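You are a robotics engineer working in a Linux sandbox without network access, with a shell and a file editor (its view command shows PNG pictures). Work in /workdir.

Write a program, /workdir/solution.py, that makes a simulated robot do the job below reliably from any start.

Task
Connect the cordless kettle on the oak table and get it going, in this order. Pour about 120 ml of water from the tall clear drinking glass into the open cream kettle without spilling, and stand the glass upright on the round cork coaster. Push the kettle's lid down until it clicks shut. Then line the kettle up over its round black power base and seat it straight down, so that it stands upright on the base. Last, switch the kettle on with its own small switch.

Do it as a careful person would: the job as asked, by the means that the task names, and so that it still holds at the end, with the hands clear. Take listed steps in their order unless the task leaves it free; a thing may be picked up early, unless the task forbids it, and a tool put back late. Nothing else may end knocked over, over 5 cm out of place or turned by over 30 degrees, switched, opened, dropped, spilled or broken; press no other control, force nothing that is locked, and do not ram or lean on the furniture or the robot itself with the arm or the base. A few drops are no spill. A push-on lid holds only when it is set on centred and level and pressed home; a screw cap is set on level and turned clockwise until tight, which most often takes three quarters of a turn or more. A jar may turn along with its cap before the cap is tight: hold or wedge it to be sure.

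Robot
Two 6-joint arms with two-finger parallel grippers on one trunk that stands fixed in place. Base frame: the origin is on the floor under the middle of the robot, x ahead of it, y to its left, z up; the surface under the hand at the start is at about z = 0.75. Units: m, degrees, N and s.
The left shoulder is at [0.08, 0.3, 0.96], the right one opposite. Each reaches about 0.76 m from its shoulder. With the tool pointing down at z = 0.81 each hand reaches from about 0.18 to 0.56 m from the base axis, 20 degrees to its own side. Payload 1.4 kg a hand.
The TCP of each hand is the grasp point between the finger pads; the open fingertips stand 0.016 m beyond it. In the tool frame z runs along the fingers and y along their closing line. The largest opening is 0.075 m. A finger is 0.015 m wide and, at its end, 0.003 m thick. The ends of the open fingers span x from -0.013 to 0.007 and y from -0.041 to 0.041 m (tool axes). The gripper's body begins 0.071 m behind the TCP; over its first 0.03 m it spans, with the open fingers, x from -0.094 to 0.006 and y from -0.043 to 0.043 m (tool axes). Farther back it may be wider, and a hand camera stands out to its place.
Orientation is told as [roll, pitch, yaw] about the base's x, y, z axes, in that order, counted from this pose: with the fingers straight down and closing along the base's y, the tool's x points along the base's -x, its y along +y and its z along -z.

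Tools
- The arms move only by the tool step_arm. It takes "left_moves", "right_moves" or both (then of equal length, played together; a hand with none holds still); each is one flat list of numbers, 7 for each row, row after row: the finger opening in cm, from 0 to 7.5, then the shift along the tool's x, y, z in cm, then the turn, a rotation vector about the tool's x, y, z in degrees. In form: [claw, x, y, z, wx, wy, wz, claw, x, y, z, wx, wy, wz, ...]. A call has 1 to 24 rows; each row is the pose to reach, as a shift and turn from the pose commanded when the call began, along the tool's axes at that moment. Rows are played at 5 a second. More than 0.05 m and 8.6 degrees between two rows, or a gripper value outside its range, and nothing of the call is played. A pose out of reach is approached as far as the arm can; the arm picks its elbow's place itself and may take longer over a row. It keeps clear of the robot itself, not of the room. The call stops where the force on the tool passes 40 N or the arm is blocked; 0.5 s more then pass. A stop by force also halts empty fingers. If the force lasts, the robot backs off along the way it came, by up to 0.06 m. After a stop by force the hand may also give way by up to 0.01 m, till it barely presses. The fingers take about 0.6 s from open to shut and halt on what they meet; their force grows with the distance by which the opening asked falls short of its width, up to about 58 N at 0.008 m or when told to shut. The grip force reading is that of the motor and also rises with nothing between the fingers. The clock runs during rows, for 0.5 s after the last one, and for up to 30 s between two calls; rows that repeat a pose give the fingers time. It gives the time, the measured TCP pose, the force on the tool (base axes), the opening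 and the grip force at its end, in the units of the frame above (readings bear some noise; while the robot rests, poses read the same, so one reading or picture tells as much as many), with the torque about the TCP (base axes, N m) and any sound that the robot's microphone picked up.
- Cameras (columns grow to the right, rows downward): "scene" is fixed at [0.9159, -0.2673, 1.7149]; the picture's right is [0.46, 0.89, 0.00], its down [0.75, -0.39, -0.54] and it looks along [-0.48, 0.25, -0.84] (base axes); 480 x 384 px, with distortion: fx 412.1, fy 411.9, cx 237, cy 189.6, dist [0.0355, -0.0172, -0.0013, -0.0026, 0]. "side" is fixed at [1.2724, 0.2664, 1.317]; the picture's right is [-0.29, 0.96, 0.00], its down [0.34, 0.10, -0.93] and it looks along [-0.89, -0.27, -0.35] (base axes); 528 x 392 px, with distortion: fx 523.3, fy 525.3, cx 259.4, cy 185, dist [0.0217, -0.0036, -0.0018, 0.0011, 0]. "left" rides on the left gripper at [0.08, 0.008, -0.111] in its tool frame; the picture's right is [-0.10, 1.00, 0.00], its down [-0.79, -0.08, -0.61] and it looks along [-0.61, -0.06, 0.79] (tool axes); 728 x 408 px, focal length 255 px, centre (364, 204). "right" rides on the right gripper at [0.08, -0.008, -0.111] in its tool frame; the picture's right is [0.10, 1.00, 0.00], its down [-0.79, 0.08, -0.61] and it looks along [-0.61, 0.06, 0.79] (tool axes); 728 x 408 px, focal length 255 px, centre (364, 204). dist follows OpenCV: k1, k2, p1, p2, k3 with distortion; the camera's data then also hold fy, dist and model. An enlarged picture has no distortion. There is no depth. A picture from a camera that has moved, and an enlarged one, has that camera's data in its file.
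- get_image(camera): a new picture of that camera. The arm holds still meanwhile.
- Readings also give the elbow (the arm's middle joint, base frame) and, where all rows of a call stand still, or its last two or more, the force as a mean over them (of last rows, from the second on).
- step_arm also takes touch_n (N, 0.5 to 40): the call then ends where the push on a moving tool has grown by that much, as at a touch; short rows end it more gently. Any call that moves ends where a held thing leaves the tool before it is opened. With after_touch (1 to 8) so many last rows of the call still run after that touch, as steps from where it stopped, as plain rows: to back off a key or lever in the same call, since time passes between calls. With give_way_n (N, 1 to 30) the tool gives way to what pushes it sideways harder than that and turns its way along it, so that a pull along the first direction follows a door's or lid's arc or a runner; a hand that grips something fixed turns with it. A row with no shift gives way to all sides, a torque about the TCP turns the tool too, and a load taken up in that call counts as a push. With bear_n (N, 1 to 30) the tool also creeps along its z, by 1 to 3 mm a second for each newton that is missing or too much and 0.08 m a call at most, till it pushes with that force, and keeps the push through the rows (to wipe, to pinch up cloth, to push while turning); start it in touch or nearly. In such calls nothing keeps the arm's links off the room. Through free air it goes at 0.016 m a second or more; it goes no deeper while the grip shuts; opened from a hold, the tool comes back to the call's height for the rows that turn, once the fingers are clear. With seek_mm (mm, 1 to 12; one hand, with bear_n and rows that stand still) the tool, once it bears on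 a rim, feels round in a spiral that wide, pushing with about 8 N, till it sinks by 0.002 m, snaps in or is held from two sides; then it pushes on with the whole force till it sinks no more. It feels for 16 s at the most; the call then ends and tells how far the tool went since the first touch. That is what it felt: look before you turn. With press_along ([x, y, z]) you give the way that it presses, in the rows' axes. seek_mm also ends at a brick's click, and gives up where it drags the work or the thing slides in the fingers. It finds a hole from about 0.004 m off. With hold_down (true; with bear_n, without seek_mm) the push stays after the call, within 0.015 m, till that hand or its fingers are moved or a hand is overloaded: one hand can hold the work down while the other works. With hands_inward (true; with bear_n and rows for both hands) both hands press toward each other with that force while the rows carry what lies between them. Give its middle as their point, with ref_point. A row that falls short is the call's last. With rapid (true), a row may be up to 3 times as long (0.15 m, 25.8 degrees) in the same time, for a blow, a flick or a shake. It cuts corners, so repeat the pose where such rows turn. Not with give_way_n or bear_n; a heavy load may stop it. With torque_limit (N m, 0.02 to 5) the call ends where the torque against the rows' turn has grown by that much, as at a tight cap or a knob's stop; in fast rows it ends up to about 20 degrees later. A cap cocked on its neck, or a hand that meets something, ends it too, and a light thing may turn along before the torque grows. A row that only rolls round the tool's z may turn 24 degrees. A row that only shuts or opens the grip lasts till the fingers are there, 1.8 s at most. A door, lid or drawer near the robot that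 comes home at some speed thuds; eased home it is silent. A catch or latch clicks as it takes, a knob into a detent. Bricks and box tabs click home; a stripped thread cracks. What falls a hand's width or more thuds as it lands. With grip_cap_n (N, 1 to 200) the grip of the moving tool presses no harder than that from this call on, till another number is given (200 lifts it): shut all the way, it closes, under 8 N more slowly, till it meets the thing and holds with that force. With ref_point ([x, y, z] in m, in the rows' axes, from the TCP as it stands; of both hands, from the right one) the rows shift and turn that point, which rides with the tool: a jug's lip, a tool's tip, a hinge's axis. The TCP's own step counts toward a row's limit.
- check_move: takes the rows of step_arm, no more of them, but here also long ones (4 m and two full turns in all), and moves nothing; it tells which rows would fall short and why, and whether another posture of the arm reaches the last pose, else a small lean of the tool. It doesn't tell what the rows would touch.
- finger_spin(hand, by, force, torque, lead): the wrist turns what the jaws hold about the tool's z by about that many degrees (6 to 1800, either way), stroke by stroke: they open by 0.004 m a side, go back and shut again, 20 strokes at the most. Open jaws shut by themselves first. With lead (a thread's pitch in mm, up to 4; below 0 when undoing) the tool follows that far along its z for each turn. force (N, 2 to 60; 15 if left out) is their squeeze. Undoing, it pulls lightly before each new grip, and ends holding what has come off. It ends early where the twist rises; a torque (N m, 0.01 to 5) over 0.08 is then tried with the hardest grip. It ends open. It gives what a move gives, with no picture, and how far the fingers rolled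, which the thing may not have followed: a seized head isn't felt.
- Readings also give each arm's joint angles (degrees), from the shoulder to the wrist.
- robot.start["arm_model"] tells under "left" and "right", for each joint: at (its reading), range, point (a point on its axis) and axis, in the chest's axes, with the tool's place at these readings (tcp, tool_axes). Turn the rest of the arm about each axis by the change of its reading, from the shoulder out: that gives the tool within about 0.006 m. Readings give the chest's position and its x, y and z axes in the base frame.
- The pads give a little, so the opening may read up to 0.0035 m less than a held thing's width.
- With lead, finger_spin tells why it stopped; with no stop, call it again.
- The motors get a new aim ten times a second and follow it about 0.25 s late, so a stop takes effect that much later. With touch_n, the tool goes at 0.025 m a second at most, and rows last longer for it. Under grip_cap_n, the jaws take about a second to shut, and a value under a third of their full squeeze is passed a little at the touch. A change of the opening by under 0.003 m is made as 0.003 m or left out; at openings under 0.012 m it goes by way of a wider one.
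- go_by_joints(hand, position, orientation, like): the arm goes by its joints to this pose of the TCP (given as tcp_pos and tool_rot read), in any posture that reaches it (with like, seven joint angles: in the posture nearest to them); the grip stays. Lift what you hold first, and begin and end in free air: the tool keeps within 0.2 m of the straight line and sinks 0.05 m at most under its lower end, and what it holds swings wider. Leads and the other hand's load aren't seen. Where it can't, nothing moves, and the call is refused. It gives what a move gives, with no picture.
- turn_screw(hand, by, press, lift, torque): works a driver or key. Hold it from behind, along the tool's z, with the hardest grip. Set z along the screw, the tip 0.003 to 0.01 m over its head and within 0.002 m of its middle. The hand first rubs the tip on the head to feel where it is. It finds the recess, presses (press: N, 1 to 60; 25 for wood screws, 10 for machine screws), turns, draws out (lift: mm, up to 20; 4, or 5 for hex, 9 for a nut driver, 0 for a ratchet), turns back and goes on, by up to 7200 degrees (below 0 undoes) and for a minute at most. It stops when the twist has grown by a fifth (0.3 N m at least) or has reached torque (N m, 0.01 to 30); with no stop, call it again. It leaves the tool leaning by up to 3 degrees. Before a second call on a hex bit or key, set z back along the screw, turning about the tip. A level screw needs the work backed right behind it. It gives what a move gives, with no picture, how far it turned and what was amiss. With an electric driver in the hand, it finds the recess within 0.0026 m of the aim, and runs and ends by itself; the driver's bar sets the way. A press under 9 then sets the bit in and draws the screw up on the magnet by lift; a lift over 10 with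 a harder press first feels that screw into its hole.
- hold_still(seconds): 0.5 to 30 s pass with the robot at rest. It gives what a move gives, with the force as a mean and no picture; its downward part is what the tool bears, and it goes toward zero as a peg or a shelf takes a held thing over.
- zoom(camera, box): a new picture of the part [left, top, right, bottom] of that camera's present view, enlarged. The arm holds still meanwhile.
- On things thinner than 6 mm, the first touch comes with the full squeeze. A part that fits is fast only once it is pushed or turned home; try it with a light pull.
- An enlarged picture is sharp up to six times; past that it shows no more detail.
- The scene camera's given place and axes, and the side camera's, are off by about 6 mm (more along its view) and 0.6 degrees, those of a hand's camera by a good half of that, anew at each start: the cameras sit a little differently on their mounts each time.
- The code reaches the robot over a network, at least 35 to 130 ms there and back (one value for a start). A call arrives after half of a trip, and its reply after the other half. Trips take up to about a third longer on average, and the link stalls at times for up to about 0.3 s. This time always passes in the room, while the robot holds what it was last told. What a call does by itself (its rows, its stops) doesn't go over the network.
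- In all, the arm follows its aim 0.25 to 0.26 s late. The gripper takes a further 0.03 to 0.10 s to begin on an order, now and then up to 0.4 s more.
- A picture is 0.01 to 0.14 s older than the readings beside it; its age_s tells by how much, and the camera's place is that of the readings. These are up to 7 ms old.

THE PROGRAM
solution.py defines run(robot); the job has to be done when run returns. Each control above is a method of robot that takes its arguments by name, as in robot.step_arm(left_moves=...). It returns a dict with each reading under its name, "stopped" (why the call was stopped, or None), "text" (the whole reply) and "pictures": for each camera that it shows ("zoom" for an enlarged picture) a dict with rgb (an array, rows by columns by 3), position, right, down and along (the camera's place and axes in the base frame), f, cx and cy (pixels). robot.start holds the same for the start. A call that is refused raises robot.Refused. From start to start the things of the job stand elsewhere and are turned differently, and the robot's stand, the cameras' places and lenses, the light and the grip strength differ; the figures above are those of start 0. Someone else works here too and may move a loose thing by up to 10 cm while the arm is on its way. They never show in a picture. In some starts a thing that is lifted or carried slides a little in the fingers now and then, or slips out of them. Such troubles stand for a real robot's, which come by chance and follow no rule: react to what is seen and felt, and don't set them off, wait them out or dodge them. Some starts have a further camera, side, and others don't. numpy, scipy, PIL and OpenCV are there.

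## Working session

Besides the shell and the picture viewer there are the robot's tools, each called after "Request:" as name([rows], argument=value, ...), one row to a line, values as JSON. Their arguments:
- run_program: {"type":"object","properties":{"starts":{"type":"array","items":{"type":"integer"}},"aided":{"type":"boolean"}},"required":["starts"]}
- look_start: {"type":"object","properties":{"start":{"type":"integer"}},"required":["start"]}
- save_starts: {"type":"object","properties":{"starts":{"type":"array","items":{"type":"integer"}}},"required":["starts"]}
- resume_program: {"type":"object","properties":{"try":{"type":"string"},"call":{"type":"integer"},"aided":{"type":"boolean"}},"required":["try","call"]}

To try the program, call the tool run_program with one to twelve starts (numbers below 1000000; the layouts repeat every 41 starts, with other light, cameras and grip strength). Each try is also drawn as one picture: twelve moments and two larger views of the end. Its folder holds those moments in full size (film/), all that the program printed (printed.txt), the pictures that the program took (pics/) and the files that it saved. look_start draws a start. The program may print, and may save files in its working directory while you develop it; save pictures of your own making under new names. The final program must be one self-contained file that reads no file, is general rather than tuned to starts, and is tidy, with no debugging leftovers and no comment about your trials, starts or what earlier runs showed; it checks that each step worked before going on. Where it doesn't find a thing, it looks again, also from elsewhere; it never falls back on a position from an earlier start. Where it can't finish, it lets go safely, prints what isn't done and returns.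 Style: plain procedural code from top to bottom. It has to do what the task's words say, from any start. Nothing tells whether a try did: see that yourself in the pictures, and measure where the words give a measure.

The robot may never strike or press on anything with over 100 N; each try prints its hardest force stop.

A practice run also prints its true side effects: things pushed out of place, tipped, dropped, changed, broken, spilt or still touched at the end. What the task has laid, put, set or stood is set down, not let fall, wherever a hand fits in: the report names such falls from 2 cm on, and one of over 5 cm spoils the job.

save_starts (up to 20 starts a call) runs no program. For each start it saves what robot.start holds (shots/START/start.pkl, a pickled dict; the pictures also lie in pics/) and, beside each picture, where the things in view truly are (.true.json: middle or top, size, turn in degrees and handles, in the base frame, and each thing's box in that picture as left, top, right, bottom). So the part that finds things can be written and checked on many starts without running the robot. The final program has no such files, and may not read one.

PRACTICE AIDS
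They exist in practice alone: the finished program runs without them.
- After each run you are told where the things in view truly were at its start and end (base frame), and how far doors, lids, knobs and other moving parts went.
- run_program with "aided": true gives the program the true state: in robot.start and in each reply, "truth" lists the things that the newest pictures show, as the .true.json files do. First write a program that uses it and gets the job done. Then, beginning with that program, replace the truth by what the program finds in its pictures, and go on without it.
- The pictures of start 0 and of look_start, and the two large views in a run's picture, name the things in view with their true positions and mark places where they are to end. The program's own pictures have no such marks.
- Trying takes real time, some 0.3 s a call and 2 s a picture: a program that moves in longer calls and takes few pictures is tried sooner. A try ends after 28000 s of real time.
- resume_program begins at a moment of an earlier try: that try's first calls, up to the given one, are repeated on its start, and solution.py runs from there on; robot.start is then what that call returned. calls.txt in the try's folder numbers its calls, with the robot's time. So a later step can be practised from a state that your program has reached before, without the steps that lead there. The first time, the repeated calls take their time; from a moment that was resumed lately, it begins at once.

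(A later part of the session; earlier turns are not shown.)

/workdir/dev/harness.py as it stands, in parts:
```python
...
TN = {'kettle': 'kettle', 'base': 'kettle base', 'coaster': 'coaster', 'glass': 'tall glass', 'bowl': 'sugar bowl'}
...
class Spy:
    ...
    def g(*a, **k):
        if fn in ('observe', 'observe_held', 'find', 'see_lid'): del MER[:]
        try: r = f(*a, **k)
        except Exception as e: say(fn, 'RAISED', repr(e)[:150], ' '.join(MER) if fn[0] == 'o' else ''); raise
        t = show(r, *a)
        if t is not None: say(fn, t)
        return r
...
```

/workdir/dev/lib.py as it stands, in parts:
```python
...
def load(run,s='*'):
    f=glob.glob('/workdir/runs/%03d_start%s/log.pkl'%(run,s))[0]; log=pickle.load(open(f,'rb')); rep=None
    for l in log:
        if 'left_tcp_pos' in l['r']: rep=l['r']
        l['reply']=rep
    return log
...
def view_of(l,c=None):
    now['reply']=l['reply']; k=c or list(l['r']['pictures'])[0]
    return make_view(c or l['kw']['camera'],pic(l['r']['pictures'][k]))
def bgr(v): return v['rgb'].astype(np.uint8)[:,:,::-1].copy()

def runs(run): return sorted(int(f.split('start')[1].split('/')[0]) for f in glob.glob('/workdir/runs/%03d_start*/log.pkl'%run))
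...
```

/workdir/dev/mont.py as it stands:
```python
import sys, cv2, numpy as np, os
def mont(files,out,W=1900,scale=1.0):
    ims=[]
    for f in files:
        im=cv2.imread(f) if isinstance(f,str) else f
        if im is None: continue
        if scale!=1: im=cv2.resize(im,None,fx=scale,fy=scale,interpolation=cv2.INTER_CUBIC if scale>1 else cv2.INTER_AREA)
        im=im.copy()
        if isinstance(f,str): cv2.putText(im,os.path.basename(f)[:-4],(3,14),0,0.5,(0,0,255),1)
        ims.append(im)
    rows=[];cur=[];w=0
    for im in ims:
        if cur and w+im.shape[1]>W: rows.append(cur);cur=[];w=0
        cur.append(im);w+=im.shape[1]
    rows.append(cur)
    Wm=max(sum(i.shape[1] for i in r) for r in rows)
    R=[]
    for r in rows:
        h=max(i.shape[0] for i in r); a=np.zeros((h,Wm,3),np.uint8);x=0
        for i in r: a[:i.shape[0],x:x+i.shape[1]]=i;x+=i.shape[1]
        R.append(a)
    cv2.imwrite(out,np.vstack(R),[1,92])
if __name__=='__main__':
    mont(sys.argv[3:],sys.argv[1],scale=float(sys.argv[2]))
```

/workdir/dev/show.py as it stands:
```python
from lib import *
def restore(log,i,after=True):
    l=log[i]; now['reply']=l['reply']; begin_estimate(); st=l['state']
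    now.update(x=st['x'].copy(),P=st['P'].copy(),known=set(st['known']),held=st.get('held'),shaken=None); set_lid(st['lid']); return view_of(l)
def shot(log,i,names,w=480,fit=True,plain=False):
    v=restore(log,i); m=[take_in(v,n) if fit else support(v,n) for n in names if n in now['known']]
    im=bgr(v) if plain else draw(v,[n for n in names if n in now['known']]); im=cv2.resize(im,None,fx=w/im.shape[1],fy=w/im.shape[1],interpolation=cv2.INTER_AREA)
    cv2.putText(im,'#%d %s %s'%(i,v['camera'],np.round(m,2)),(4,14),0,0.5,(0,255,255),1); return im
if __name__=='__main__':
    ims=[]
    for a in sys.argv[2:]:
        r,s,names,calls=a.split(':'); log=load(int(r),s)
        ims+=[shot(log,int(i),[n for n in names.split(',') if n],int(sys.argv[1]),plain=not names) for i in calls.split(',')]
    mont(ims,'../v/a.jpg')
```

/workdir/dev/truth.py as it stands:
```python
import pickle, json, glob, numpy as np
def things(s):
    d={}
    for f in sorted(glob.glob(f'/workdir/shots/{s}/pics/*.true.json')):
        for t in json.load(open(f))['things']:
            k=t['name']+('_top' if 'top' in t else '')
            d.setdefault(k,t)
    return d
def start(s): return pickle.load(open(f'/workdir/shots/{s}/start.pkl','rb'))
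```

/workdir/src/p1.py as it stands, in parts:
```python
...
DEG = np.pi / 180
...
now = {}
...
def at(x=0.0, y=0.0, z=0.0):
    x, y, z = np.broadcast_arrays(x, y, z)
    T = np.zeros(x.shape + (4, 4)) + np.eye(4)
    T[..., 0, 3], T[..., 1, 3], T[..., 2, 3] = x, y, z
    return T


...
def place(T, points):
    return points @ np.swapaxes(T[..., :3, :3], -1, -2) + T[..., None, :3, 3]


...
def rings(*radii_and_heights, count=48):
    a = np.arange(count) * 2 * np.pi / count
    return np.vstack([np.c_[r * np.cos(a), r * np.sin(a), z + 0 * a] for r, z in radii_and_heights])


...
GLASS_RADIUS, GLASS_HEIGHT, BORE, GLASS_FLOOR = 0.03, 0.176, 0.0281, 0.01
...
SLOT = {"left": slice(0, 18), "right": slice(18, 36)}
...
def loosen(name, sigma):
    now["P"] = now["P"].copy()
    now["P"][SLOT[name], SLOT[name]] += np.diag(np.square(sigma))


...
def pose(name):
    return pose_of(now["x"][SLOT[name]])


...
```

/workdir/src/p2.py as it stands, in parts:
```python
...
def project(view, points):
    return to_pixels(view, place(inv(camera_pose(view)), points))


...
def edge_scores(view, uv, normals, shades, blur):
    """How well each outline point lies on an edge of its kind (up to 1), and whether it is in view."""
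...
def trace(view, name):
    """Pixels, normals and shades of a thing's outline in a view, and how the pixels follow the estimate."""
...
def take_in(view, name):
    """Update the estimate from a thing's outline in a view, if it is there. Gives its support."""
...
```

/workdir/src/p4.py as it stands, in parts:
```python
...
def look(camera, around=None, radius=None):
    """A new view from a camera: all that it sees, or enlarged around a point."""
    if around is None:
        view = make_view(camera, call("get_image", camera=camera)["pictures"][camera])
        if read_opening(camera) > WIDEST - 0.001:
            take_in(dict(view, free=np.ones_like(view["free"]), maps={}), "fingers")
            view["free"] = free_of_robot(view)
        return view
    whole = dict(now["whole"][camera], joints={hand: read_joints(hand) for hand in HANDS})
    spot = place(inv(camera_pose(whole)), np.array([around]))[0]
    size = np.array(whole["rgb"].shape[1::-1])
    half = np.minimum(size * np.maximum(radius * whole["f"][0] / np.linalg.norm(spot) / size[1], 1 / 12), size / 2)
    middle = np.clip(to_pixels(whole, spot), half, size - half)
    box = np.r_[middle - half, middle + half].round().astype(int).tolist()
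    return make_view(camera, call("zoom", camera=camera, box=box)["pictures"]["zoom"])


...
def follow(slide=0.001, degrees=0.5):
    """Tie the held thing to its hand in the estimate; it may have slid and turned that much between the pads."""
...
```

```bash
cd /workdir; for s in 0 1 3 5 10 11 12 19; do echo == $s; grep -E "observe_held" runs/021_start$s/trace.txt | sed -E 's/down.*est/est/' | cut -c1-170; done
```

```text
== 0
#52 83s observe_held ri:0.00 le:0.58 grip [ 3. -0. 99.] est [ 0.408 -0.173  0.808] y60 t1.1 | true err [-4. -1.] foot 0.801 y-117 t1.0 age 0
#66 110s observe_held ri:0.42 le:0.58 grip [  4.  -0. 100.] est [ 0.412 -0.169  0.809] y61 t0.5 | true err [-4. -3.] foot 0.802 y-115 t1.0 age 0
#82 137s observe_held ri:0.00 le:0.60 grip [  4.  -0. 101.] est [ 0.412 -0.169  0.809] y61 t0.1 | true err [-4. -3.] foot 0.802 y-115 t2.0 age 0
#88 143s observe_held ri:0.00 le:0.40 grip [  2.  -0. 100.] est [ 0.623 -0.219  0.796] y5 t1.9 | true err [-1. -7.] foot 0.792 y-172 t3.0 age 0
#130 193s observe_held le:0.19 ri:0.00 grip [ 80.   2. 134.] est [0.484 0.012 0.779] y97 t1.7 | true err [ 1. -6.] foot 0.771 y98 t2.0 age 0
#135 199s observe_held le:0.37 ri:0.40 sc:0.41 si:0.22 grip [ 78.   2. 135.] est [0.427 0.349 0.806] y-116 t0.5 | true err [-1. -5.] foot 0.805 y-115 t0.0 age 0
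#140 202s observe_held le:0.38 ri:0.41 sc:0.39 si:0.24 grip [ 78.   2. 134.] est [0.429 0.359 0.804] y-115 t0.4 | true err [-0. -5.] foot 0.804 y-114 t0.0 age 0
#145 207s observe_held le:0.48 ri:0.44 sc:0.45 si:0.31 grip [ 79.   2. 134.] est [0.435 0.359 0.771] y-115 t0.9 | true err [-0. -4.] foot 0.769 y-114 t1.0 age 0
== 1
#74 112s observe_held ri:0.00 le:0.55 grip [  3.  -1. 103.] est [ 0.409 -0.174  0.813] y60 t1.4 | true err [-10.   5.] foot 0.809 y-47 t0.0 age 0
#88 138s observe_held ri:0.54 le:0.51 grip [  2.  -1. 103.] est [ 0.411 -0.168  0.808] y60 t0.4 | true err [-10.   4.] foot 0.803 y-47 t2.0 age 0
#104 167s observe_held ri:0.50 le:0.53 grip [  2.  -1. 102.] est [ 0.411 -0.169  0.811] y60 t0.6 | true err [-11.   6.] foot 0.805 y-46 t2.0 age 0
#110 173s observe_held ri:0.48 le:0.45 grip [  1.  -1. 104.] est [ 0.475 -0.305  0.784] y5 t0.6 | true err [-8.  1.] foot 0.780 y-101 t1.0 age 0
#152 222s observe_held le:0.20 ri:0.06 grip [ 79.   1. 134.] est [0.47  0.004 0.776] y94 t1.8 | true err [-10.  -0.] foot 0.770 y94 t2.0 age 0
#157 228s observe_held le:0.31 ri:0.25 sc:0.28 si:0.14 grip [ 79.   1. 135.] est [0.414 0.274 0.804] y-131 t0.7 | true err [-7.  1.] foot 0.804 y-131 t1.0 age 0
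#162 230s observe_held le:0.36 ri:0.24 sc:0.30 si:0.18 grip [ 79.   1. 135.] est [0.412 0.285 0.802] y-130 t0.2 | true err [-7.  1.] foot 0.804 y-130 t0.0 age 0
#167 235s observe_held le:0.45 ri:0.28 sc:0.33 si:0.21 grip [ 80.   2. 135.] est [0.413 0.28  0.765] y-130 t0.8 | true err [-7.  0.] foot 0.766 y-129 t1.0 age 0
== 3
#69 104s observe_held ri:0.00 le:0.61 grip [  3.  -1. 100.] est [ 0.408 -0.17   0.809] y46 t0.6 | true err [ 1. -1.] foot 0.806 y176 t0.0 age 0
#83 131s observe_held ri:0.00 le:0.60 grip [ 3. -1. 99.] est [ 0.412 -0.168  0.811] y45 t0.2 | true err [1. 1.] foot 0.807 y176 t1.0 age 0
#97 157s observe_held ri:0.00 le:0.60 grip [ 2. -1. 99.] est [ 0.412 -0.167  0.81 ] y46 t0.2 | true err [1. 2.] foot 0.806 y176 t1.0 age 0
#111 183s observe_held ri:0.00 le:0.59 grip [ 2. -1. 99.] est [ 0.413 -0.168  0.811] y45 t0.3 | true err [1. 1.] foot 0.806 y175 t1.0 age 0
#117 190s observe_held ri:0.00 le:0.51 grip [ 2. -0. 98.] est [ 0.582 -0.219  0.791] y-24 t0.9 | true err [1. 5.] foot 0.786 y106 t2.0 age 0
#158 238s observe_held le:0.22 ri:0.38 grip [ 79.   0. 133.] est [0.475 0.034 0.781] y88 t1.9 | true err [1. 1.] foot 0.773 y88 t2.0 age 0
#163 245s observe_held le:0.37 ri:0.40 sc:0.34 si:0.36 grip [ 78.   1. 135.] est [0.432 0.406 0.805] y-111 t0.4 | true err [1. 2.] foot 0.804 y-111 t1.0 age 0
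#168 248s observe_held le:0.38 ri:0.42 sc:0.34 si:0.37 grip [ 79.   1. 135.] est [0.431 0.417 0.804] y-109 t0.4 | true err [2. 2.] foot 0.803 y-109 t0.0 age 0
#173 253s observe_held le:0.49 ri:0.44 sc:0.37 si:0.36 grip [ 79.   1. 134.] est [0.436 0.416 0.772] y-111 t0.7 | true err [1. 2.] foot 0.770 y-111 t1.0 age 0
== 5
#70 114s observe_held ri:0.00 le:0.53 grip [ 3. -1. 99.] est [ 0.415 -0.172  0.814] y60 t0.5 | true err [-6. -2.] foot 0.810 y-90 t0.0 age 0
#84 142s observe_held ri:0.00 le:0.50 grip [  2.  -1. 103.] est [ 0.415 -0.159  0.806] y60 t5.1 | true err [-5. -3.] foot 0.796 y-94 t6.0 age 0
#98 169s observe_held ri:0.56 le:0.52 grip [  1.  -1. 103.] est [ 0.412 -0.168  0.809] y60 t0.6 | true err [-4. -1.] foot 0.803 y-94 t1.0 age 0
#104 176s observe_held ri:0.34 le:0.39 grip [  2.  -1. 104.] est [ 0.615 -0.225  0.789] y33 t2.2 | true err [-4.  0.] foot 0.784 y-122 t1.0 age 0
#145 226s observe_held le:0.15 ri:0.18 grip [ 80.   2. 135.] est [0.474 0.021 0.778] y92 t2.0 | true err [-4. -1.] foot 0.773 y92 t2.0 age 0
#150 232s observe_held le:0.38 ri:0.32 sc:0.31 si:0.33 grip [ 79.   1. 137.] est [0.59  0.261 0.803] y-131 t3.4 | true err [-6.  0.] foot 0.798 y-131 t3.0 age 0
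#155 235s observe_held le:0.37 ri:0.31 sc:0.33 si:0.33 grip [ 79.   1. 137.] est [0.594 0.283 0.802] y-129 t0.4 | true err [-6.  0.] foot 0.801 y-130 t0.0 age 0
#160 240s observe_held le:0.42 ri:0.33 sc:0.20 si:0.31 grip [ 79.   1. 137.] est [0.595 0.281 0.766] y-129 t0.2 | true err [-6.  0.] foot 0.766 y-130 t0.0 age 0
== 10
#53 84s observe_held ri:0.00 le:0.57 grip [  3.  -1. 101.] est [ 0.409 -0.17   0.806] y60 t0.2 | true err [-4.  1.] foot 0.805 y-125 t0.0 age 0
#67 110s observe_held ri:0.00 le:0.58 grip [  2.  -1. 101.] est [ 0.413 -0.169  0.812] y60 t0.4 | true err [-4.  1.] foot 0.811 y-124 t0.0 age 0
#81 135s observe_held ri:0.00 le:0.57 grip [  2.  -1. 101.] est [ 0.411 -0.168  0.809] y61 t0.1 | true err [-3.  1.] foot 0.808 y-124 t1.0 age 0
#87 142s observe_held ri:0.00 le:0.48 grip [  2.  -1. 100.] est [ 0.618 -0.251  0.793] y-10 t1.0 | true err [-2.  3.] foot 0.789 y166 t2.0 age 0
#130 191s observe_held le:0.16 ri:0.24 grip [ 80.   2. 134.] est [0.464 0.008 0.776] y94 t2.6 | true err [-2.  1.] foot 0.769 y94 t2.0 age 0
#135 197s observe_held le:0.39 ri:0.42 sc:0.36 si:0.26 grip [ 78.   1. 134.] est [0.533 0.257 0.811] y-131 t0.9 | true err [-1.  3.] foot 0.809 y-130 t1.0 age 0
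#140 200s observe_held le:0.39 ri:0.42 sc:0.35 si:0.30 grip [ 79.   2. 134.] est [0.537 0.265 0.805] y-130 t0.4 | true err [-1.  3.] foot 0.804 y-129 t0.0 age 0
#145 205s observe_held le:0.48 ri:0.46 sc:0.42 si:0.27 grip [ 79.   2. 134.] est [0.536 0.262 0.766] y-129 t0.1 | true err [-1.  3.] foot 0.766 y-129 t0.0 age 0
== 11
#54 91s observe_held ri:0.47 le:0.58 grip [ -0.   0. 100.] est [ 0.408 -0.168  0.812] y60 t0.5 | true err [-1. -5.] foot 0.810 y108 t1.0 age 0
#70 120s observe_held ri:0.50 le:0.56 grip [-1.  0. 99.] est [ 0.412 -0.168  0.81 ] y61 t0.3 | true err [-1. -5.] foot 0.809 y109 t1.0 age 0
#84 146s observe_held ri:0.51 le:0.58 grip [-2.  0. 99.] est [ 0.411 -0.166  0.81 ] y61 t0.3 | true err [-1. -4.] foot 0.808 y109 t1.0 age 0
#90 153s observe_held ri:0.43 le:0.36 grip [-2.  0. 99.] est [ 0.607 -0.292  0.794] y-10 t1.8 | true err [-2. -1.] foot 0.789 y39 t2.0 age 0
#131 205s observe_held le:0.15 ri:0.28 grip [ 80.   1. 136.] est [0.449 0.001 0.775] y91 t2.4 | true err [-1. -1.] foot 0.767 y92 t3.0 age 0
#136 211s observe_held le:0.33 ri:0.40 sc:0.34 si:0.17 grip [ 77.   0. 135.] est [0.432 0.242 0.81 ] y-136 t0.8 | true err [-2.  0.] foot 0.810 y-136 t1.0 age 0
#141 214s observe_held le:0.34 ri:0.39 sc:0.35 si:0.20 grip [ 77.   0. 135.] est [0.442 0.254 0.806] y-130 t0.6 | true err [-2. -0.] foot 0.805 y-130 t1.0 age 0
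#146 219s observe_held le:0.46 ri:0.36 sc:0.41 si:0.25 grip [ 78.   1. 135.] est [0.437 0.253 0.765] y-129 t0.2 | true err [-2. -1.] foot 0.766 y-129 t0.0 age 0
== 12
#52 87s observe_held ri:0.00 le:0.51 grip [ 5.  1. 97.] est [ 0.407 -0.177  0.814] y60 t1.5 | true err [-6.  6.] foot 0.811 y25 t0.0 age 0
#70 116s observe_held ri:0.00 le:0.53 grip [ 6.  1. 97.] est [ 0.411 -0.171  0.81 ] y60 t0.2 | true err [-6.  6.] foot 0.805 y27 t1.0 age 0
#78 124s observe_held ri:0.00 le:0.45 grip [ 5.  1. 96.] est [ 0.556 -0.333  0.793] y-31 t1.7 | true err [-4.  3.] foot 0.787 y-64 t2.0 age 0
#120 172s observe_held le:0.17 ri:0.23 grip [ 79.   1. 134.] est [0.458 0.004 0.78 ] y89 t2.4 | true err [-4.  2.] foot 0.774 y90 t2.0 age 0
#125 178s observe_held le:0.34 ri:0.44 sc:0.34 si:0.32 grip [ 79.   1. 134.] est [0.537 0.291 0.809] y-126 t1.1 | true err [-1.  3.] foot 0.808 y-126 t1.0 age 0
#130 181s observe_held le:0.35 ri:0.45 sc:0.35 si:0.33 grip [ 80.   1. 134.] est [0.538 0.303 0.803] y-124 t0.6 | true err [-2.  3.] foot 0.803 y-124 t0.0 age 0
#135 186s observe_held le:0.44 ri:0.43 sc:0.41 si:0.39 grip [ 80.   1. 134.] est [0.535 0.303 0.766] y-124 t0.0 | true err [-2.  2.] foot 0.766 y-124 t0.0 age 0
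== 19
#52 87s observe_held ri:0.38 le:0.50 grip [  1.   1. 103.] est [ 0.4   -0.172  0.806] y46 t2.6 | true err [2. 5.] foot 0.770 y18 t3.0 age 0
#68 117s observe_held ri:0.54 le:0.51 grip [  2.   1. 108.] est [ 0.413 -0.169  0.805] y45 t0.9 | true err [-1.  4.] foot 0.773 y18 t2.0 age 0
#84 144s observe_held ri:0.00 le:0.52 grip [  1.   1. 112.] est [ 0.413 -0.164  0.806] y46 t1.7 | true err [1. 2.] foot 0.774 y19 t2.0 age 0
#94 151s observe_held ri:0.34 le:0.43 grip [  0.   1. 117.] est [ 0.531 -0.214  0.78 ] y19 t1.3 | true err [-1.  1.] foot 0.763 y-8 t2.0 age 0
#125 191s observe_held ri:0.44 le:0.37 grip [ 0. -1. 97.] est [ 0.538 -0.217  0.782] y4 t1.0 | true err [1. 2.] foot 0.777 y-10 t1.0 age 0
#168 240s observe_held le:0.15 ri:0.22 grip [ 79.   0. 136.] est [0.48  0.013 0.77 ] y95 t2.3 | true err [-1. -1.] foot 0.765 y95 t3.0 age 0
#173 246s observe_held le:0.35 ri:0.33 sc:0.39 si:0.10 grip [ 78.   0. 135.] est [0.398 0.324 0.812] y-121 t0.7 | true err [1. 1.] foot 0.810 y-121 t1.0 age 0
#178 252s observe_held le:0.49 ri:0.41 sc:0.35 si:0.25 grip [ 79.   0. 135.] est [0.399 0.327 0.767] y-120 t0.3 | true err [1. 1.] foot 0.766 y-120 t1.0 age 0
```

```bash
cd /workdir/dev; python show.py 640 21:19:glass:46,51,52 21:19::53 21:19:glass:93,94
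```

```text
Traceback (most recent call last):
  File "/workdir/dev/show.py", line 13, in <module>
    ims+=[shot(log,int(i),[n for n in names.split(',') if n],int(sys.argv[1]),plain=not names) for i in calls.split(',')]
          ~~~~^^^^^^^^^^^^^^^^^^^^^^^^^^^^^^^^^^^^^^^^^^^^^^^^^^^^^^^^^^^^^^^^^^^^^^^^^^^^^^^^
  File "/workdir/dev/show.py", line 6, in shot
    v=restore(log,i); m=[take_in(v,n) if fit else support(v,n) for n in names if n in now['known']]
  File "/workdir/dev/show.py", line 4, in restore
    now.update(x=st['x'].copy(),P=st['P'].copy(),known=set(st['known']),held=st.get('held'),shaken=None); set_lid(st['lid']); return view_of(l)
                                  ~~^^^^^
KeyError: 'P'
```

View /workdir/v/a.jpg

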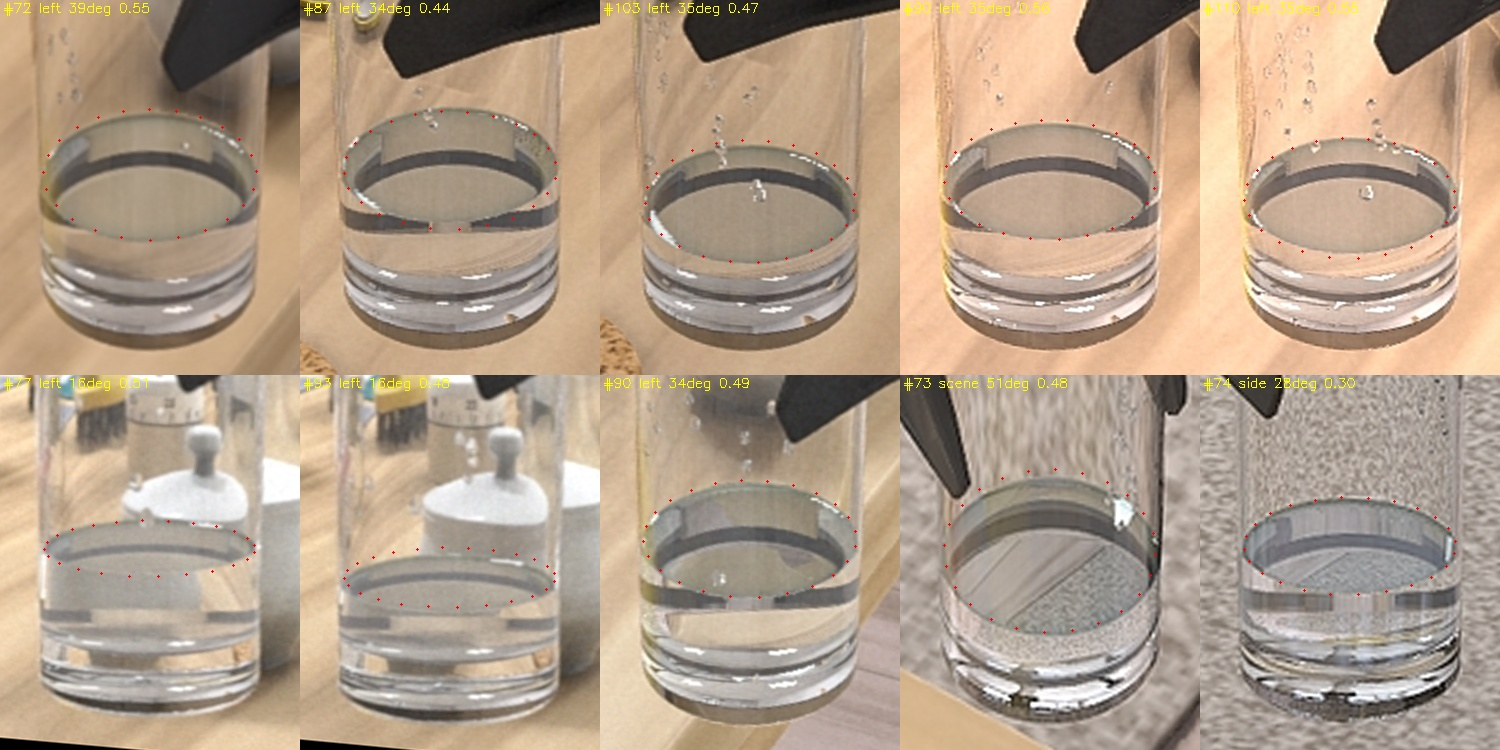

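```bash
cd /workdir/dev; python show.py 640 21:19:glass:45,51,52 21:19::53 21:19:glass:93,94
```

```text
(no output)
```

View /workdir/v/a.jpg

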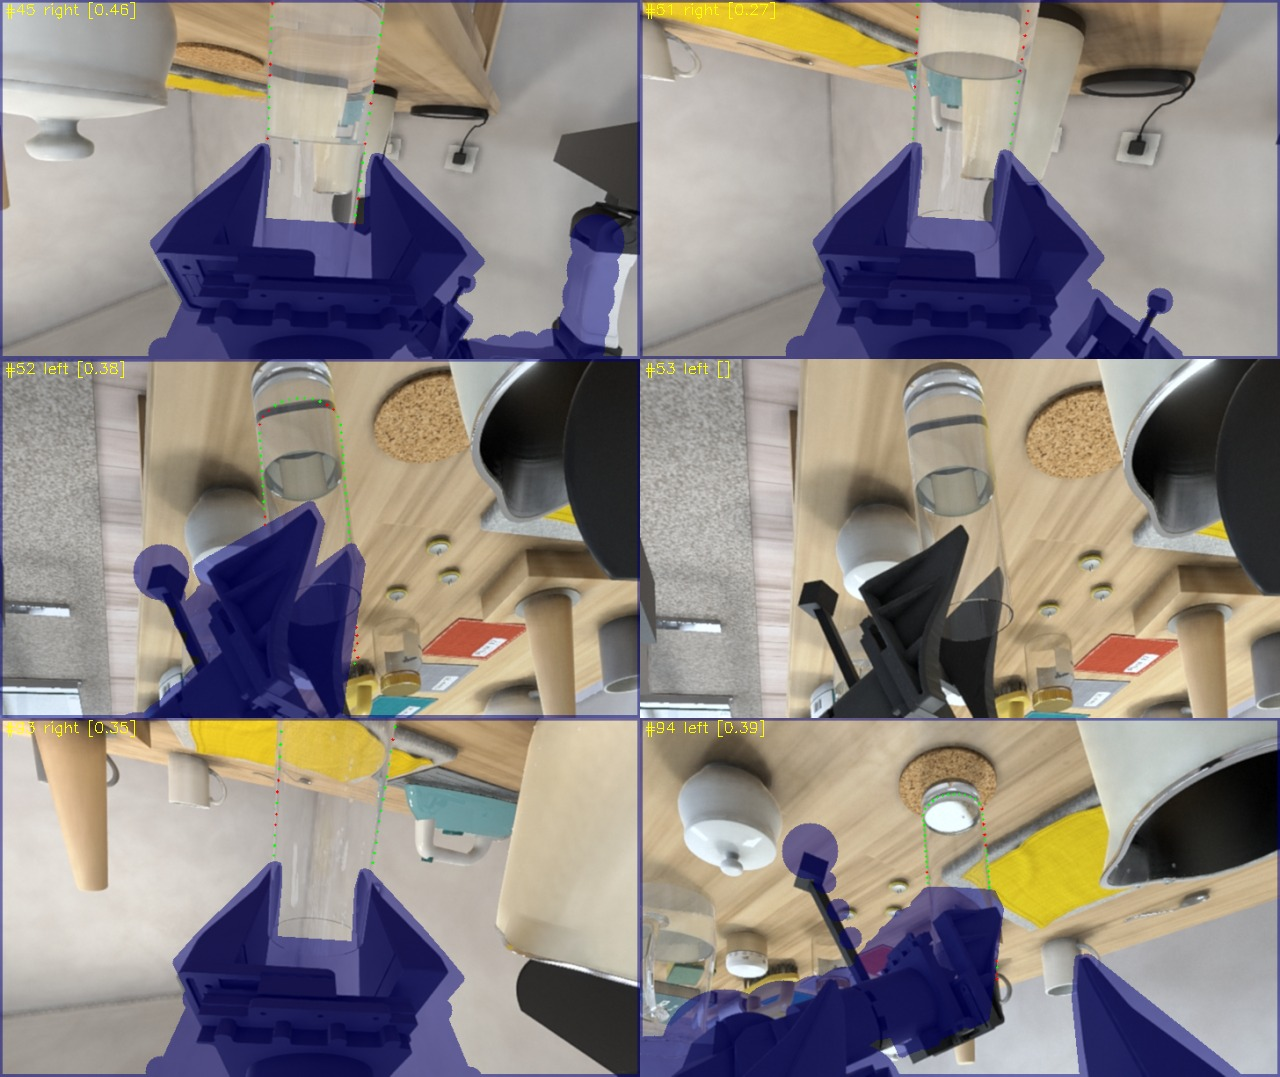

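```bash
cd /workdir/dev; cat > tn.py <<'E'
from lib import *
run=int(sys.argv[1])
for s in runs(run):
    log=load(run,s); tr=open('/workdir/runs/%03d_start%d/trace.txt'%(run,s)).read().split('\n')
    # calls round the glass's set-down
    idx=[int(l.split()[0][1:]) for l in tr if 'carry W 0.0' in l]
    for i in idx:
        th=log[i]['truth']; g=th['tall glass']; c=th['coaster']
        if np.linalg.norm(np.array(g['centre'][:2])-c['centre'][:2])>0.04: continue
        out=[]
        for j in range(i-1,i+4):
            th=log[j]['truth']; g=th['tall glass']
            T=at(*log[j]['reply']['right_tcp_pos'])
            out.append('%s z%.0f t%.0f'%(((np.array(g['centre'][:2])-c['centre'][:2])*1000).round(),1000*g['foot_top_z'][0],g['tilt']))
        print(s,np.round(c['centre'][:2],2),' | '.join(out), [l for l in tr if 'learn_trim' in l and int(l.split()[0][1:])<i][-1][20:])
E
python tn.py 21; python tn.py 18
```

```text
0 [ 0.62 -0.22] [2. 4.] z792 t3 | [ 5. -2.] z756 t1 | [ 5. -2.] z756 t1 | [ 7. -3.] z756 t0 | [ 7. -3.] z756 t0 12mm [-0.4  1.3 -0.8  1.3 -0.1 -0. ]
0 [ 0.62 -0.22] [ 7. -3.] z756 t0 | [ 7. -3.] z756 t0 | [ 7. -3.] z756 t0 | [ 7. -3.] z756 t0 | [ 7. -3.] z756 t0  3mm [ 0.1 -0.  -0.7 -0.5  0.5 -0.1]
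1 [ 0.48 -0.3 ] [-2. -1.] z780 t1 | [ 7. -5.] z755 t1 | [ 7. -5.] z755 t1 | [ 9. -5.] z756 t0 | [ 9. -5.] z756 t0  3mm [-0.1  0.8 -0.7  0.2 -0.4  0.5]
1 [ 0.48 -0.3 ] [ 9. -5.] z756 t0 | [ 9. -5.] z756 t0 | [ 9. -5.] z756 t0 | [ 9. -5.] z756 t0 | [ 9. -5.] z756 t0  3mm [ 0.2  0.3 -1.6  0.4  0.9 -0.3]
3 [ 0.58 -0.22] [ 2. -8.] z786 t2 | [ 4. -2.] z756 t1 | [ 5. -2.] z756 t1 | [ 7. -2.] z756 t0 | [ 7. -2.] z756 t0  7mm [ 0.5  0.9 -0.8  1.4 -0.4  0.7]
3 [ 0.58 -0.22] [ 7. -2.] z756 t0 | [ 7. -2.] z756 t0 | [ 7. -2.] z756 t0 | [ 7. -2.] z756 t0 | [ 7. -2.] z756 t0  2mm [ 0.3  0.  -0.8 -0.1  0.3  0. ]
5 [ 0.62 -0.23] [0. 1.] z784 t1 | [ 7. -3.] z756 t0 | [ 7. -3.] z756 t0 | [ 7. -3.] z756 t0 | [ 7. -3.] z756 t0  6mm [ 0.   0.9 -0.9  0.8 -0.7  0.3]
5 [ 0.62 -0.23] [ 7. -3.] z756 t0 | [ 7. -3.] z756 t0 | [ 7. -3.] z756 t0 | [ 7. -3.] z756 t0 | [ 7. -3.] z756 t0  3mm [ 0.4  0.3 -1.  -0.1  0.6 -0. ]
10 [ 0.62 -0.24] [-1. -8.] z789 t2 | [4. 1.] z756 t1 | [4. 1.] z756 t1 | [ 8. -6.] z756 t0 | [ 8. -6.] z756 t0 9mm [ 0.6  1.  -1.1  1.5 -0.4  0.7]
10 [ 0.62 -0.24] [ 8. -6.] z756 t0 | [ 8. -6.] z756 t0 | [ 8. -6.] z756 t0 | [ 8. -6.] z756 t0 | [ 8. -6.] z756 t0  3mm [ 0.   0.7 -1.3  0.5  0.5 -0.2]
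11 [ 0.6  -0.29] [ 2. -1.] z789 t2 | [5. 0.] z756 t0 | [5. 0.] z756 t0 | [5. 0.] z756 t0 | [5. 0.] z756 t0 9mm [-0.   1.  -0.5  0.9 -0.1  0. ]
11 [ 0.6  -0.29] [5. 0.] z756 t0 | [5. 0.] z756 t0 | [5. 0.] z756 t0 | [5. 0.] z756 t0 | [5. 0.] z756 t0  3mm [ 0.2  0.4 -0.7  0.1  0.8 -0.4]
12 [ 0.55 -0.33] [ 4. -4.] z787 t2 | [ 6. -2.] z756 t0 | [ 6. -3.] z756 t0 | [ 6. -3.] z756 t0 | [ 6. -3.] z756 t0 8mm [ 0.2  0.8 -0.7  1.7  0.   0.4]
12 [ 0.55 -0.33] [ 6. -3.] z756 t0 | [ 6. -3.] z756 t0 | [ 6. -3.] z756 t0 | [ 6. -3.] z756 t0 | [ 6. -3.] z756 t0  2mm [ 0.2  0.5 -0.6  0.3  0.9 -0.3]
19 [ 0.53 -0.22] [1. 1.] z763 t2 | [17.  0.] z755 t5 | [17.  0.] z755 t5 | [25.  0.] z756 t0 | [25.  0.] z756 t0 3mm [ 0.   0.4 -0.6  0.6 -0.8  0.5]
19 [ 0.53 -0.22] [ 5. -2.] z777 t1 | [-2.  1.] z756 t0 | [-2.  1.] z756 t0 | [-2.  2.] z756 t0 | [-2.  2.] z756 t0  6mm [ 0.3 -0.8  0.2  0.8 -0.2  0.3]
19 [ 0.53 -0.22] [-2.  2.] z756 t0 | [-2.  2.] z756 t0 | [-2.  2.] z756 t0 | [-2.  2.] z756 t0 | [-2.  2.] z756 t0  9mm [ 0.2  0.  -0.9  0.   1.  -0.7]
4 [ 0.67 -0.27] [ 1. -3.] z788 t3 | [3. 0.] z756 t2 | [3. 0.] z756 t2 | [ 5. -2.] z756 t0 | [ 5. -2.] z756 t0  10mm [ 0.2  1.  -0.4  0.9 -0.1  0.2]
4 [ 0.67 -0.27] [ 5. -2.] z756 t0 | [ 5. -2.] z756 t0 | [ 5. -2.] z756 t0 | [ 5. -2.] z756 t0 | [ 5. -2.] z756 t0  2mm [ 0.3  0.2 -1.1 -0.   1.1  0.2]
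5 [ 0.62 -0.23] [ 1. -7.] z786 t1 | [ 6. -1.] z756 t1 | [ 6. -1.] z756 t1 | [7. 0.] z756 t0 | [7. 0.] z756 t0  8mm [ 0.6  0.9 -0.6  0.5 -0.6  0.5]
5 [ 0.62 -0.23] [7. 0.] z756 t0 | [7. 0.] z756 t0 | [7. 0.] z756 t0 | [7. 0.] z756 t0 | [7. 0.] z756 t0  2mm [ 0.3 -0.1 -0.1 -0.5  0.6  0.2]
6 [ 0.66 -0.29] [ 3. -6.] z791 t2 | [4. 0.] z756 t1 | [4. 0.] z756 t1 | [ 4. -2.] z756 t0 | [ 4. -2.] z756 t0 10mm [ 0.3  1.3 -1.   1.4 -0.3  0.4]
6 [ 0.66 -0.29] [ 4. -2.] z756 t0 | [ 4. -2.] z756 t0 | [ 4. -2.] z756 t0 | [ 4. -2.] z756 t0 | [ 4. -2.] z756 t0  3mm [ 0.2  0.5 -1.   0.3  0.8 -0.1]
7 [ 0.49 -0.14] [ 1. -3.] z781 t1 | [6. 1.] z755 t2 | [6. 1.] z755 t2 | [8. 3.] z756 t0 | [8. 3.] z756 t0  5mm [ 0.3  0.9 -0.5  0.4 -0.3  0.6]
7 [ 0.49 -0.14] [8. 3.] z756 t0 | [8. 3.] z756 t0 | [8. 3.] z756 t0 | [8. 3.] z756 t0 | [8. 3.] z756 t0  6mm [ 0.1 -1.3 -0.3  0.4  0.9  0.3]
7 [ 0.49 -0.14] [8. 3.] z756 t0 | [8. 3.] z756 t0 | [8. 3.] z756 t0 | [8. 3.] z756 t0 | [8. 3.] z756 t0  8mm [ 0.4  0.3 -1.1 -0.1  0.3 -0.1]
8 [ 0.58 -0.3 ] [-2.  0.] z788 t2 | [ 1. -5.] z756 t1 | [ 2. -5.] z756 t1 | [ 2. -7.] z756 t0 | [ 2. -7.] z756 t0 7mm [-0.4  1.1 -0.8  0.5 -0.2  0.4]
8 [ 0.58 -0.3 ] [ 2. -7.] z756 t0 | [ 2. -7.] z756 t0 | [ 2. -7.] z756 t0 | [ 2. -7.] z756 t0 | [ 2. -7.] z756 t0  2mm [ 0.2  0.3 -0.9 -0.2  0.8  0.1]
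8 [ 0.58 -0.3 ] [ 2. -7.] z756 t0 | [ 2. -7.] z756 t0 | [ 2. -7.] z756 t0 | [ 2. -7.] z756 t0 | [ 2. -7.] z756 t0  11mm [ 0.3  0.7 -1.8  0.4  0.3 -0.7]
9 [ 0.59 -0.29] [-1. -5.] z789 t1 | [3. 0.] z756 t0 | [3. 0.] z756 t0 | [6. 5.] z756 t0 | [3. 6.] z756 t0  8mm [ 0.4  1.  -0.7  1.1 -0.2  0.5]
9 [ 0.59 -0.29] [3. 6.] z756 t0 | [3. 6.] z756 t0 | [3. 6.] z756 t0 | [3. 6.] z756 t0 | [3. 6.] z756 t0  1mm [ 0.3  0.6 -1.   0.4  1.  -0.2]
```

```bash
cd /workdir/dev; cat > to.py <<'E'
from show import *
def raw(view,name):
    uv, normals, shades, _, _ = trace(view, name)
    if len(uv)<25: return 0
    return edge_scores(view, uv[None], normals, shades, 1.2)[0].sum()
for a in sys.argv[1:]:
  run,s=map(int,a.split(':')); log=load(run,s); tr=open('/workdir/runs/%03d_start%d/trace.txt'%(run,s)).read().split('\n')
  for l in tr:
    if ' observe_held ' not in l or 'RAISED' in l: continue
    i=int(l.split()[0][1:]); j=i
    while log[j-1]['name'] in ('zoom','get_image'): j-=1
    name=log[j]['state']['held']['name']
    views=[]
    restore(log,j); base=now['x'].copy(),now['P'].copy()
    views=[view_of(log[k]) for k in range(j,i+1)]
    out=[]
    for drop in (-0.03,-0.015,0,0.015,0.03,0.045):
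        now.update(x=base[0].copy(),P=base[1].copy(),shaken=None)
        loosen(now['held']['hand'], np.r_[np.full(6, 0.2 * DEG), np.zeros(12)]); follow(0.005,4); z0=now['x'][SLOT[name]][2]
        now['x'][SLOT[name]][2]-=drop
        m=[];r=[]
        for v in views: m.append(take_in(v,name)); r.append(raw(v,name) if m[-1]>0 else 0)
        out.append('%3.0f:%.2f/%3.0f'%((z0-now['x'][SLOT[name]][2])*1000,sum(m),sum(r)))
    print(s,i,name[0],' '.join(out),'true drop %.0f'%((z0-log[i]['truth'][TN[name]]['foot_top_z'][0])*1000),flush=True)
E
export OMP_NUM_THREADS=1 OPENBLAS_NUM_THREADS=1; time (python to.py 21:19 21:0 21:1 21:3 > o1.txt & python to.py 21:5 21:10 21:11 21:12 > o2.txt; wait); cat o1.txt o2.txt
```

```text
19 52 g -35:0.67/ 44 -16:0.70/ 52   8:0.50/ 40  14:0.99/ 58  36:0.90/ 58  40:0.85/ 54 true drop 43
19 68 g -30:0.44/ 42  -6:0.94/ 59   8:1.05/ 64  15:1.07/ 65  35:1.00/ 66  40:0.96/ 59 true drop 39
19 84 g -30:0.57/ 46  -5:0.44/ 41   6:0.52/ 45  20:1.10/ 66  33:1.05/ 70  40:1.01/ 61 true drop 37
19 94 g -33:0.55/ 40  -1:0.62/ 42  12:0.77/ 48  20:0.76/ 50  28:0.76/ 55  31:0.80/ 55 true drop 28
19 125 g -25:0.26/ 18 -21:0.19/ 17  -6:0.81/ 51   8:0.68/ 44  31:0.58/ 37  46:0.49/ 34 true drop 4
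19 168 k  -3:0.14/ 75  -1:0.18/ 81   4:0.37/114   7:0.39/118  26:0.04/ 54  33:0.05/ 52 true drop 9
19 173 k  -3:1.08/360  -2:1.15/368  -2:1.21/374  -1:1.22/375  -1:1.15/366  25:-0.84/ 55 true drop 1
19 178 k  -3:1.46/410  -3:1.50/414  -2:1.50/412  -2:1.45/407   2:0.73/219  39:-0.39/ 51 true drop -2
0 52 g -24:0.85/ 52 -15:1.00/ 53  -3:0.58/ 38   6:1.09/ 57  30:0.35/ 26  45:0.57/ 42 true drop 5
0 66 g -23:0.97/ 58 -21:0.89/ 56   1:0.58/ 40   7:0.57/ 39  29:0.82/ 44  45:0.64/ 44 true drop 8
0 82 g -23:0.98/ 55 -19:0.98/ 57   1:0.60/ 37   7:0.60/ 37  32:0.72/ 44  44:0.63/ 44 true drop 8
0 88 g -32:0.59/ 62 -24:0.86/ 56  -1:0.45/ 33  -2:0.93/ 50  29:0.52/ 37  43:0.34/ 36 true drop 2
0 130 k  -3:0.19/ 85  -1:0.19/ 86   0:0.19/ 85   2:0.13/ 76   8:0.03/ 65  45:-0.02/  0 true drop 9
0 135 k   1:1.06/375   2:1.30/406   2:1.36/413   3:1.41/420   3:1.26/403   3:0.97/336 true drop 3
0 140 k  -2:1.07/372  -1:1.38/407  -0:1.43/414  -0:1.37/406  -0:1.21/395  -0:0.73/330 true drop -1
0 145 k  -3:1.42/406  -3:1.50/413  -2:1.70/431  -2:1.68/432  -2:1.13/357  39:-0.39/ 49 true drop -1
1 74 g -26:0.86/ 52  -8:0.50/ 34  -1:0.56/ 36   6:0.56/ 36  29:0.65/ 43  44:0.48/ 40 true drop 3
1 88 g -26:0.82/ 53  -8:0.96/ 55  -0:1.05/ 58   6:1.04/ 57  31:0.65/ 43  45:-0.05/ 24 true drop 4
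1 104 g -27:0.89/ 54  -7:1.02/ 54  -1:1.02/ 56   5:1.09/ 58  30:0.68/ 40  48:0.46/ 38 true drop 5
1 110 g -24:0.93/ 54 -20:0.72/ 47   2:0.92/ 50   7:0.90/ 50  29:0.47/ 37  41:0.46/ 35 true drop 7
1 152 k  -0:0.18/113   1:0.24/120   2:0.26/119   4:0.19/113   7:-0.09/ 66  33:-0.20/ 51 true drop 8
1 157 k  -3:0.64/267  -2:0.73/271   2:0.95/314   2:0.95/314   2:0.99/316  42:-0.54/ 75 true drop 1
1 162 k  -4:0.85/274  -3:0.94/311  -0:1.04/315   0:1.08/322   1:1.11/325  35:-0.42/ 82 true drop -2
1 167 k  -5:1.18/312  -4:1.22/315  -3:1.35/329  -2:1.33/327   8:-0.27/ 98  36:-0.46/ 39 true drop -3
3 69 g -25:0.69/ 57  -7:0.59/ 49  -1:0.61/ 49   5:0.55/ 45  29:0.58/ 45  48:0.58/ 43 true drop 2
3 83 g -24:0.78/ 63  -5:0.59/ 53  -1:0.60/ 54   3:0.61/ 54  30:0.65/ 49  44:0.65/ 49 true drop 3
3 97 g -28:0.91/ 62  -4:0.59/ 52  -0:0.60/ 53   4:0.58/ 52  32:0.63/ 48  44:0.63/ 46 true drop 3
3 111 g -26:0.96/ 66  -4:0.58/ 51  -1:0.59/ 51   3:0.59/ 50  32:0.61/ 47  47:0.57/ 44 true drop 4
3 117 g -24:0.75/ 40  -6:0.51/ 28   0:0.51/ 29   7:0.50/ 29  29:0.50/ 37  45:0.42/ 32 true drop 5
3 158 k  -1:0.59/145  -0:0.63/151   0:0.61/150   1:0.60/146  11:-0.10/ 59  36:-0.05/ 52 true drop 8
3 163 k   1:1.37/461   2:1.43/470   2:1.47/476   2:1.49/478   2:1.48/477   3:0.85/348 true drop 3
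3 168 k  -1:1.44/458  -1:1.48/464  -0:1.50/465  -0:1.51/465   0:1.51/466  45:-0.59/  0 true drop 1
3 173 k  -4:1.60/457  -4:1.64/460  -4:1.68/463  -3:1.70/464  24:-0.43/102  31:-0.53/ 54 true drop -1
5 70 g -28:0.85/ 54 -12:0.47/ 35  -3:0.52/ 37   4:0.47/ 34  33:0.59/ 40  45:0.52/ 39 true drop 1
5 84 g -23:0.73/ 49 -13:0.96/ 51   4:1.05/ 55  11:0.46/ 33  34:0.58/ 39  44:0.08/ 24 true drop 14
5 98 g -26:0.88/ 53  -9:1.05/ 55   1:1.08/ 57  11:0.78/ 43  30:0.81/ 44  45:0.06/ 24 true drop 6
5 104 g -29:0.63/ 51 -22:0.48/ 47   4:0.74/ 54   7:0.72/ 54  23:0.48/ 45  45:0.42/ 39 true drop 8
5 145 k   1:0.29/123   2:0.31/123   3:0.34/124   4:0.36/129  11:-0.07/ 65  45:-0.51/  0 true drop 8
5 150 k   8:0.91/349   8:1.15/372   8:1.27/388   8:1.38/399   8:1.05/356   8:0.86/319 true drop 13
5 155 k  -0:0.86/325   0:1.11/358   1:1.32/378   1:1.39/380   1:1.01/346  26:-0.24/ 47 true drop 1
5 160 k  -6:0.47/270  -4:1.21/368  -4:1.27/372  -4:1.31/379  -4:0.86/319  39:-0.36/ 50 true drop -4
10 53 g -25:0.88/ 54 -15:0.53/ 36   2:0.58/ 41   9:0.54/ 39  18:0.52/ 37  45:0.63/ 44 true drop 2
10 67 g -29:0.92/ 59 -10:0.53/ 41  -0:0.58/ 43   6:0.53/ 40  32:0.81/ 47  43:0.64/ 44 true drop 1
10 81 g -28:0.89/ 56 -10:0.51/ 39   0:0.56/ 42   6:0.52/ 39  29:0.34/ 28  45:0.57/ 41 true drop 1
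10 87 g -33:0.69/ 41  -8:0.46/ 28  -2:0.47/ 29   4:0.46/ 29  32:0.11/ 19  47:0.31/ 29 true drop 3
10 130 k  -1:0.08/110   1:0.40/146   2:0.41/145   4:0.32/135  10:-0.01/ 73  45:-0.14/  0 true drop 9
10 135 k   1:1.43/463   1:1.43/464   1:1.43/464   1:1.44/463   1:1.44/464  45:-0.81/  0 true drop 3
10 140 k   0:1.43/461   0:1.45/464   0:1.47/466   1:1.46/466   1:1.47/465   3:0.80/318 true drop 2
10 145 k  -3:1.61/460  -3:1.62/464  -3:1.63/465  -1:1.39/426  16:-0.08/138  37:-0.19/ 54 true drop -3
11 54 g -17:1.00/ 59 -17:1.00/ 58   0:1.05/ 56   9:1.08/ 56  30:0.87/ 46  48:0.55/ 44 true drop 3
11 70 g -22:0.94/ 57 -13:1.10/ 67  -0:1.06/ 58   6:1.00/ 55  31:0.84/ 45  44:0.53/ 42 true drop 1
11 84 g -18:0.94/ 59 -16:1.02/ 63  -0:1.10/ 63   6:1.08/ 59  30:0.87/ 47  47:0.55/ 44 true drop 2
11 90 g -20:0.76/ 44 -19:0.78/ 46  -1:0.79/ 42   4:0.81/ 42  38:0.38/ 33  44:0.33/ 32 true drop 4
11 131 k  -1:0.28/128   0:0.41/142   2:0.40/140   4:0.39/137   7:0.17/116  36:-0.06/ 50 true drop 9
11 136 k  -1:1.23/429  -1:1.25/430  -0:1.27/436   0:1.28/435   0:1.14/421   4:0.41/283 true drop 0
11 141 k  -0:1.27/455  -0:1.27/455  -0:1.28/457   0:1.29/457   0:1.30/460   2:0.50/276 true drop 1
11 146 k  -2:1.47/461  -2:1.47/463  -2:1.50/466  -2:1.51/466  19:-0.13/119  37:-0.36/ 50 true drop -3
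12 52 g -27:0.60/ 41 -12:0.48/ 29  -2:0.50/ 30   5:0.50/ 31  31:0.23/ 22  45:0.39/ 35 true drop 1
12 70 g -28:0.81/ 48 -10:0.47/ 31  -1:0.53/ 32   6:0.52/ 32  30:0.25/ 22  43:0.54/ 37 true drop 5
12 78 g -30:0.65/ 39 -12:0.46/ 26  -2:0.45/ 27   5:0.45/ 27  30:0.10/ 18  43:0.35/ 30 true drop 4
12 120 k  -1:0.15/120   1:0.40/151   2:0.43/155   4:0.39/150   9:-0.02/ 76  45:-0.28/  0 true drop 9
12 125 k   2:1.44/439   2:1.44/439   2:1.45/439   2:1.46/437   3:1.46/437  45:-0.54/  0 true drop 3
12 130 k  -0:1.43/423  -0:1.46/426  -0:1.48/427   0:1.48/428   0:1.47/424  45:-0.68/  0 true drop -0
12 135 k  -3:1.62/420  -3:1.64/422  -3:1.67/424  -2:1.13/348  16:-0.00/130  39:-0.26/ 47 true drop -3
real	0m53.409s
user	1m41.547s
sys	0m2.686s
```

```bash
cd /workdir/dev; cat > tp.py <<'E'
from show import *
ims=[]
for a in sys.argv[1:]:
    run,s,i=map(int,a.split(':')); log=load(run,s); v=restore(log,i)
    follow(); G=pose('glass'); th=log[i]['truth']['tall glass']; G[2,3]=th['foot_top_z'][0]+0.003
    im=cv2.resize(bgr(v)[120:340,254:474],None,fx=2,fy=2,interpolation=cv2.INTER_CUBIC)
    for u in project(v,place(G,rings((0.029,GLASS_HEIGHT),count=16))): cv2.circle(im,(int((u[0]-254+.5)*2),int((u[1]-120+.5)*2)),1,(0,0,255),-1)
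    cv2.putText(im,a,(4,14),0,0.5,(0,255,255),1); ims.append(im)
cv2.imwrite('../v/a.jpg',np.vstack([np.hstack(ims[:3]),np.hstack(ims[3:6])]))
E
python tp.py 21:19:51 21:19:93 21:19:124 21:5:83 21:0:51 21:11:53
```

```text
(no output)
```

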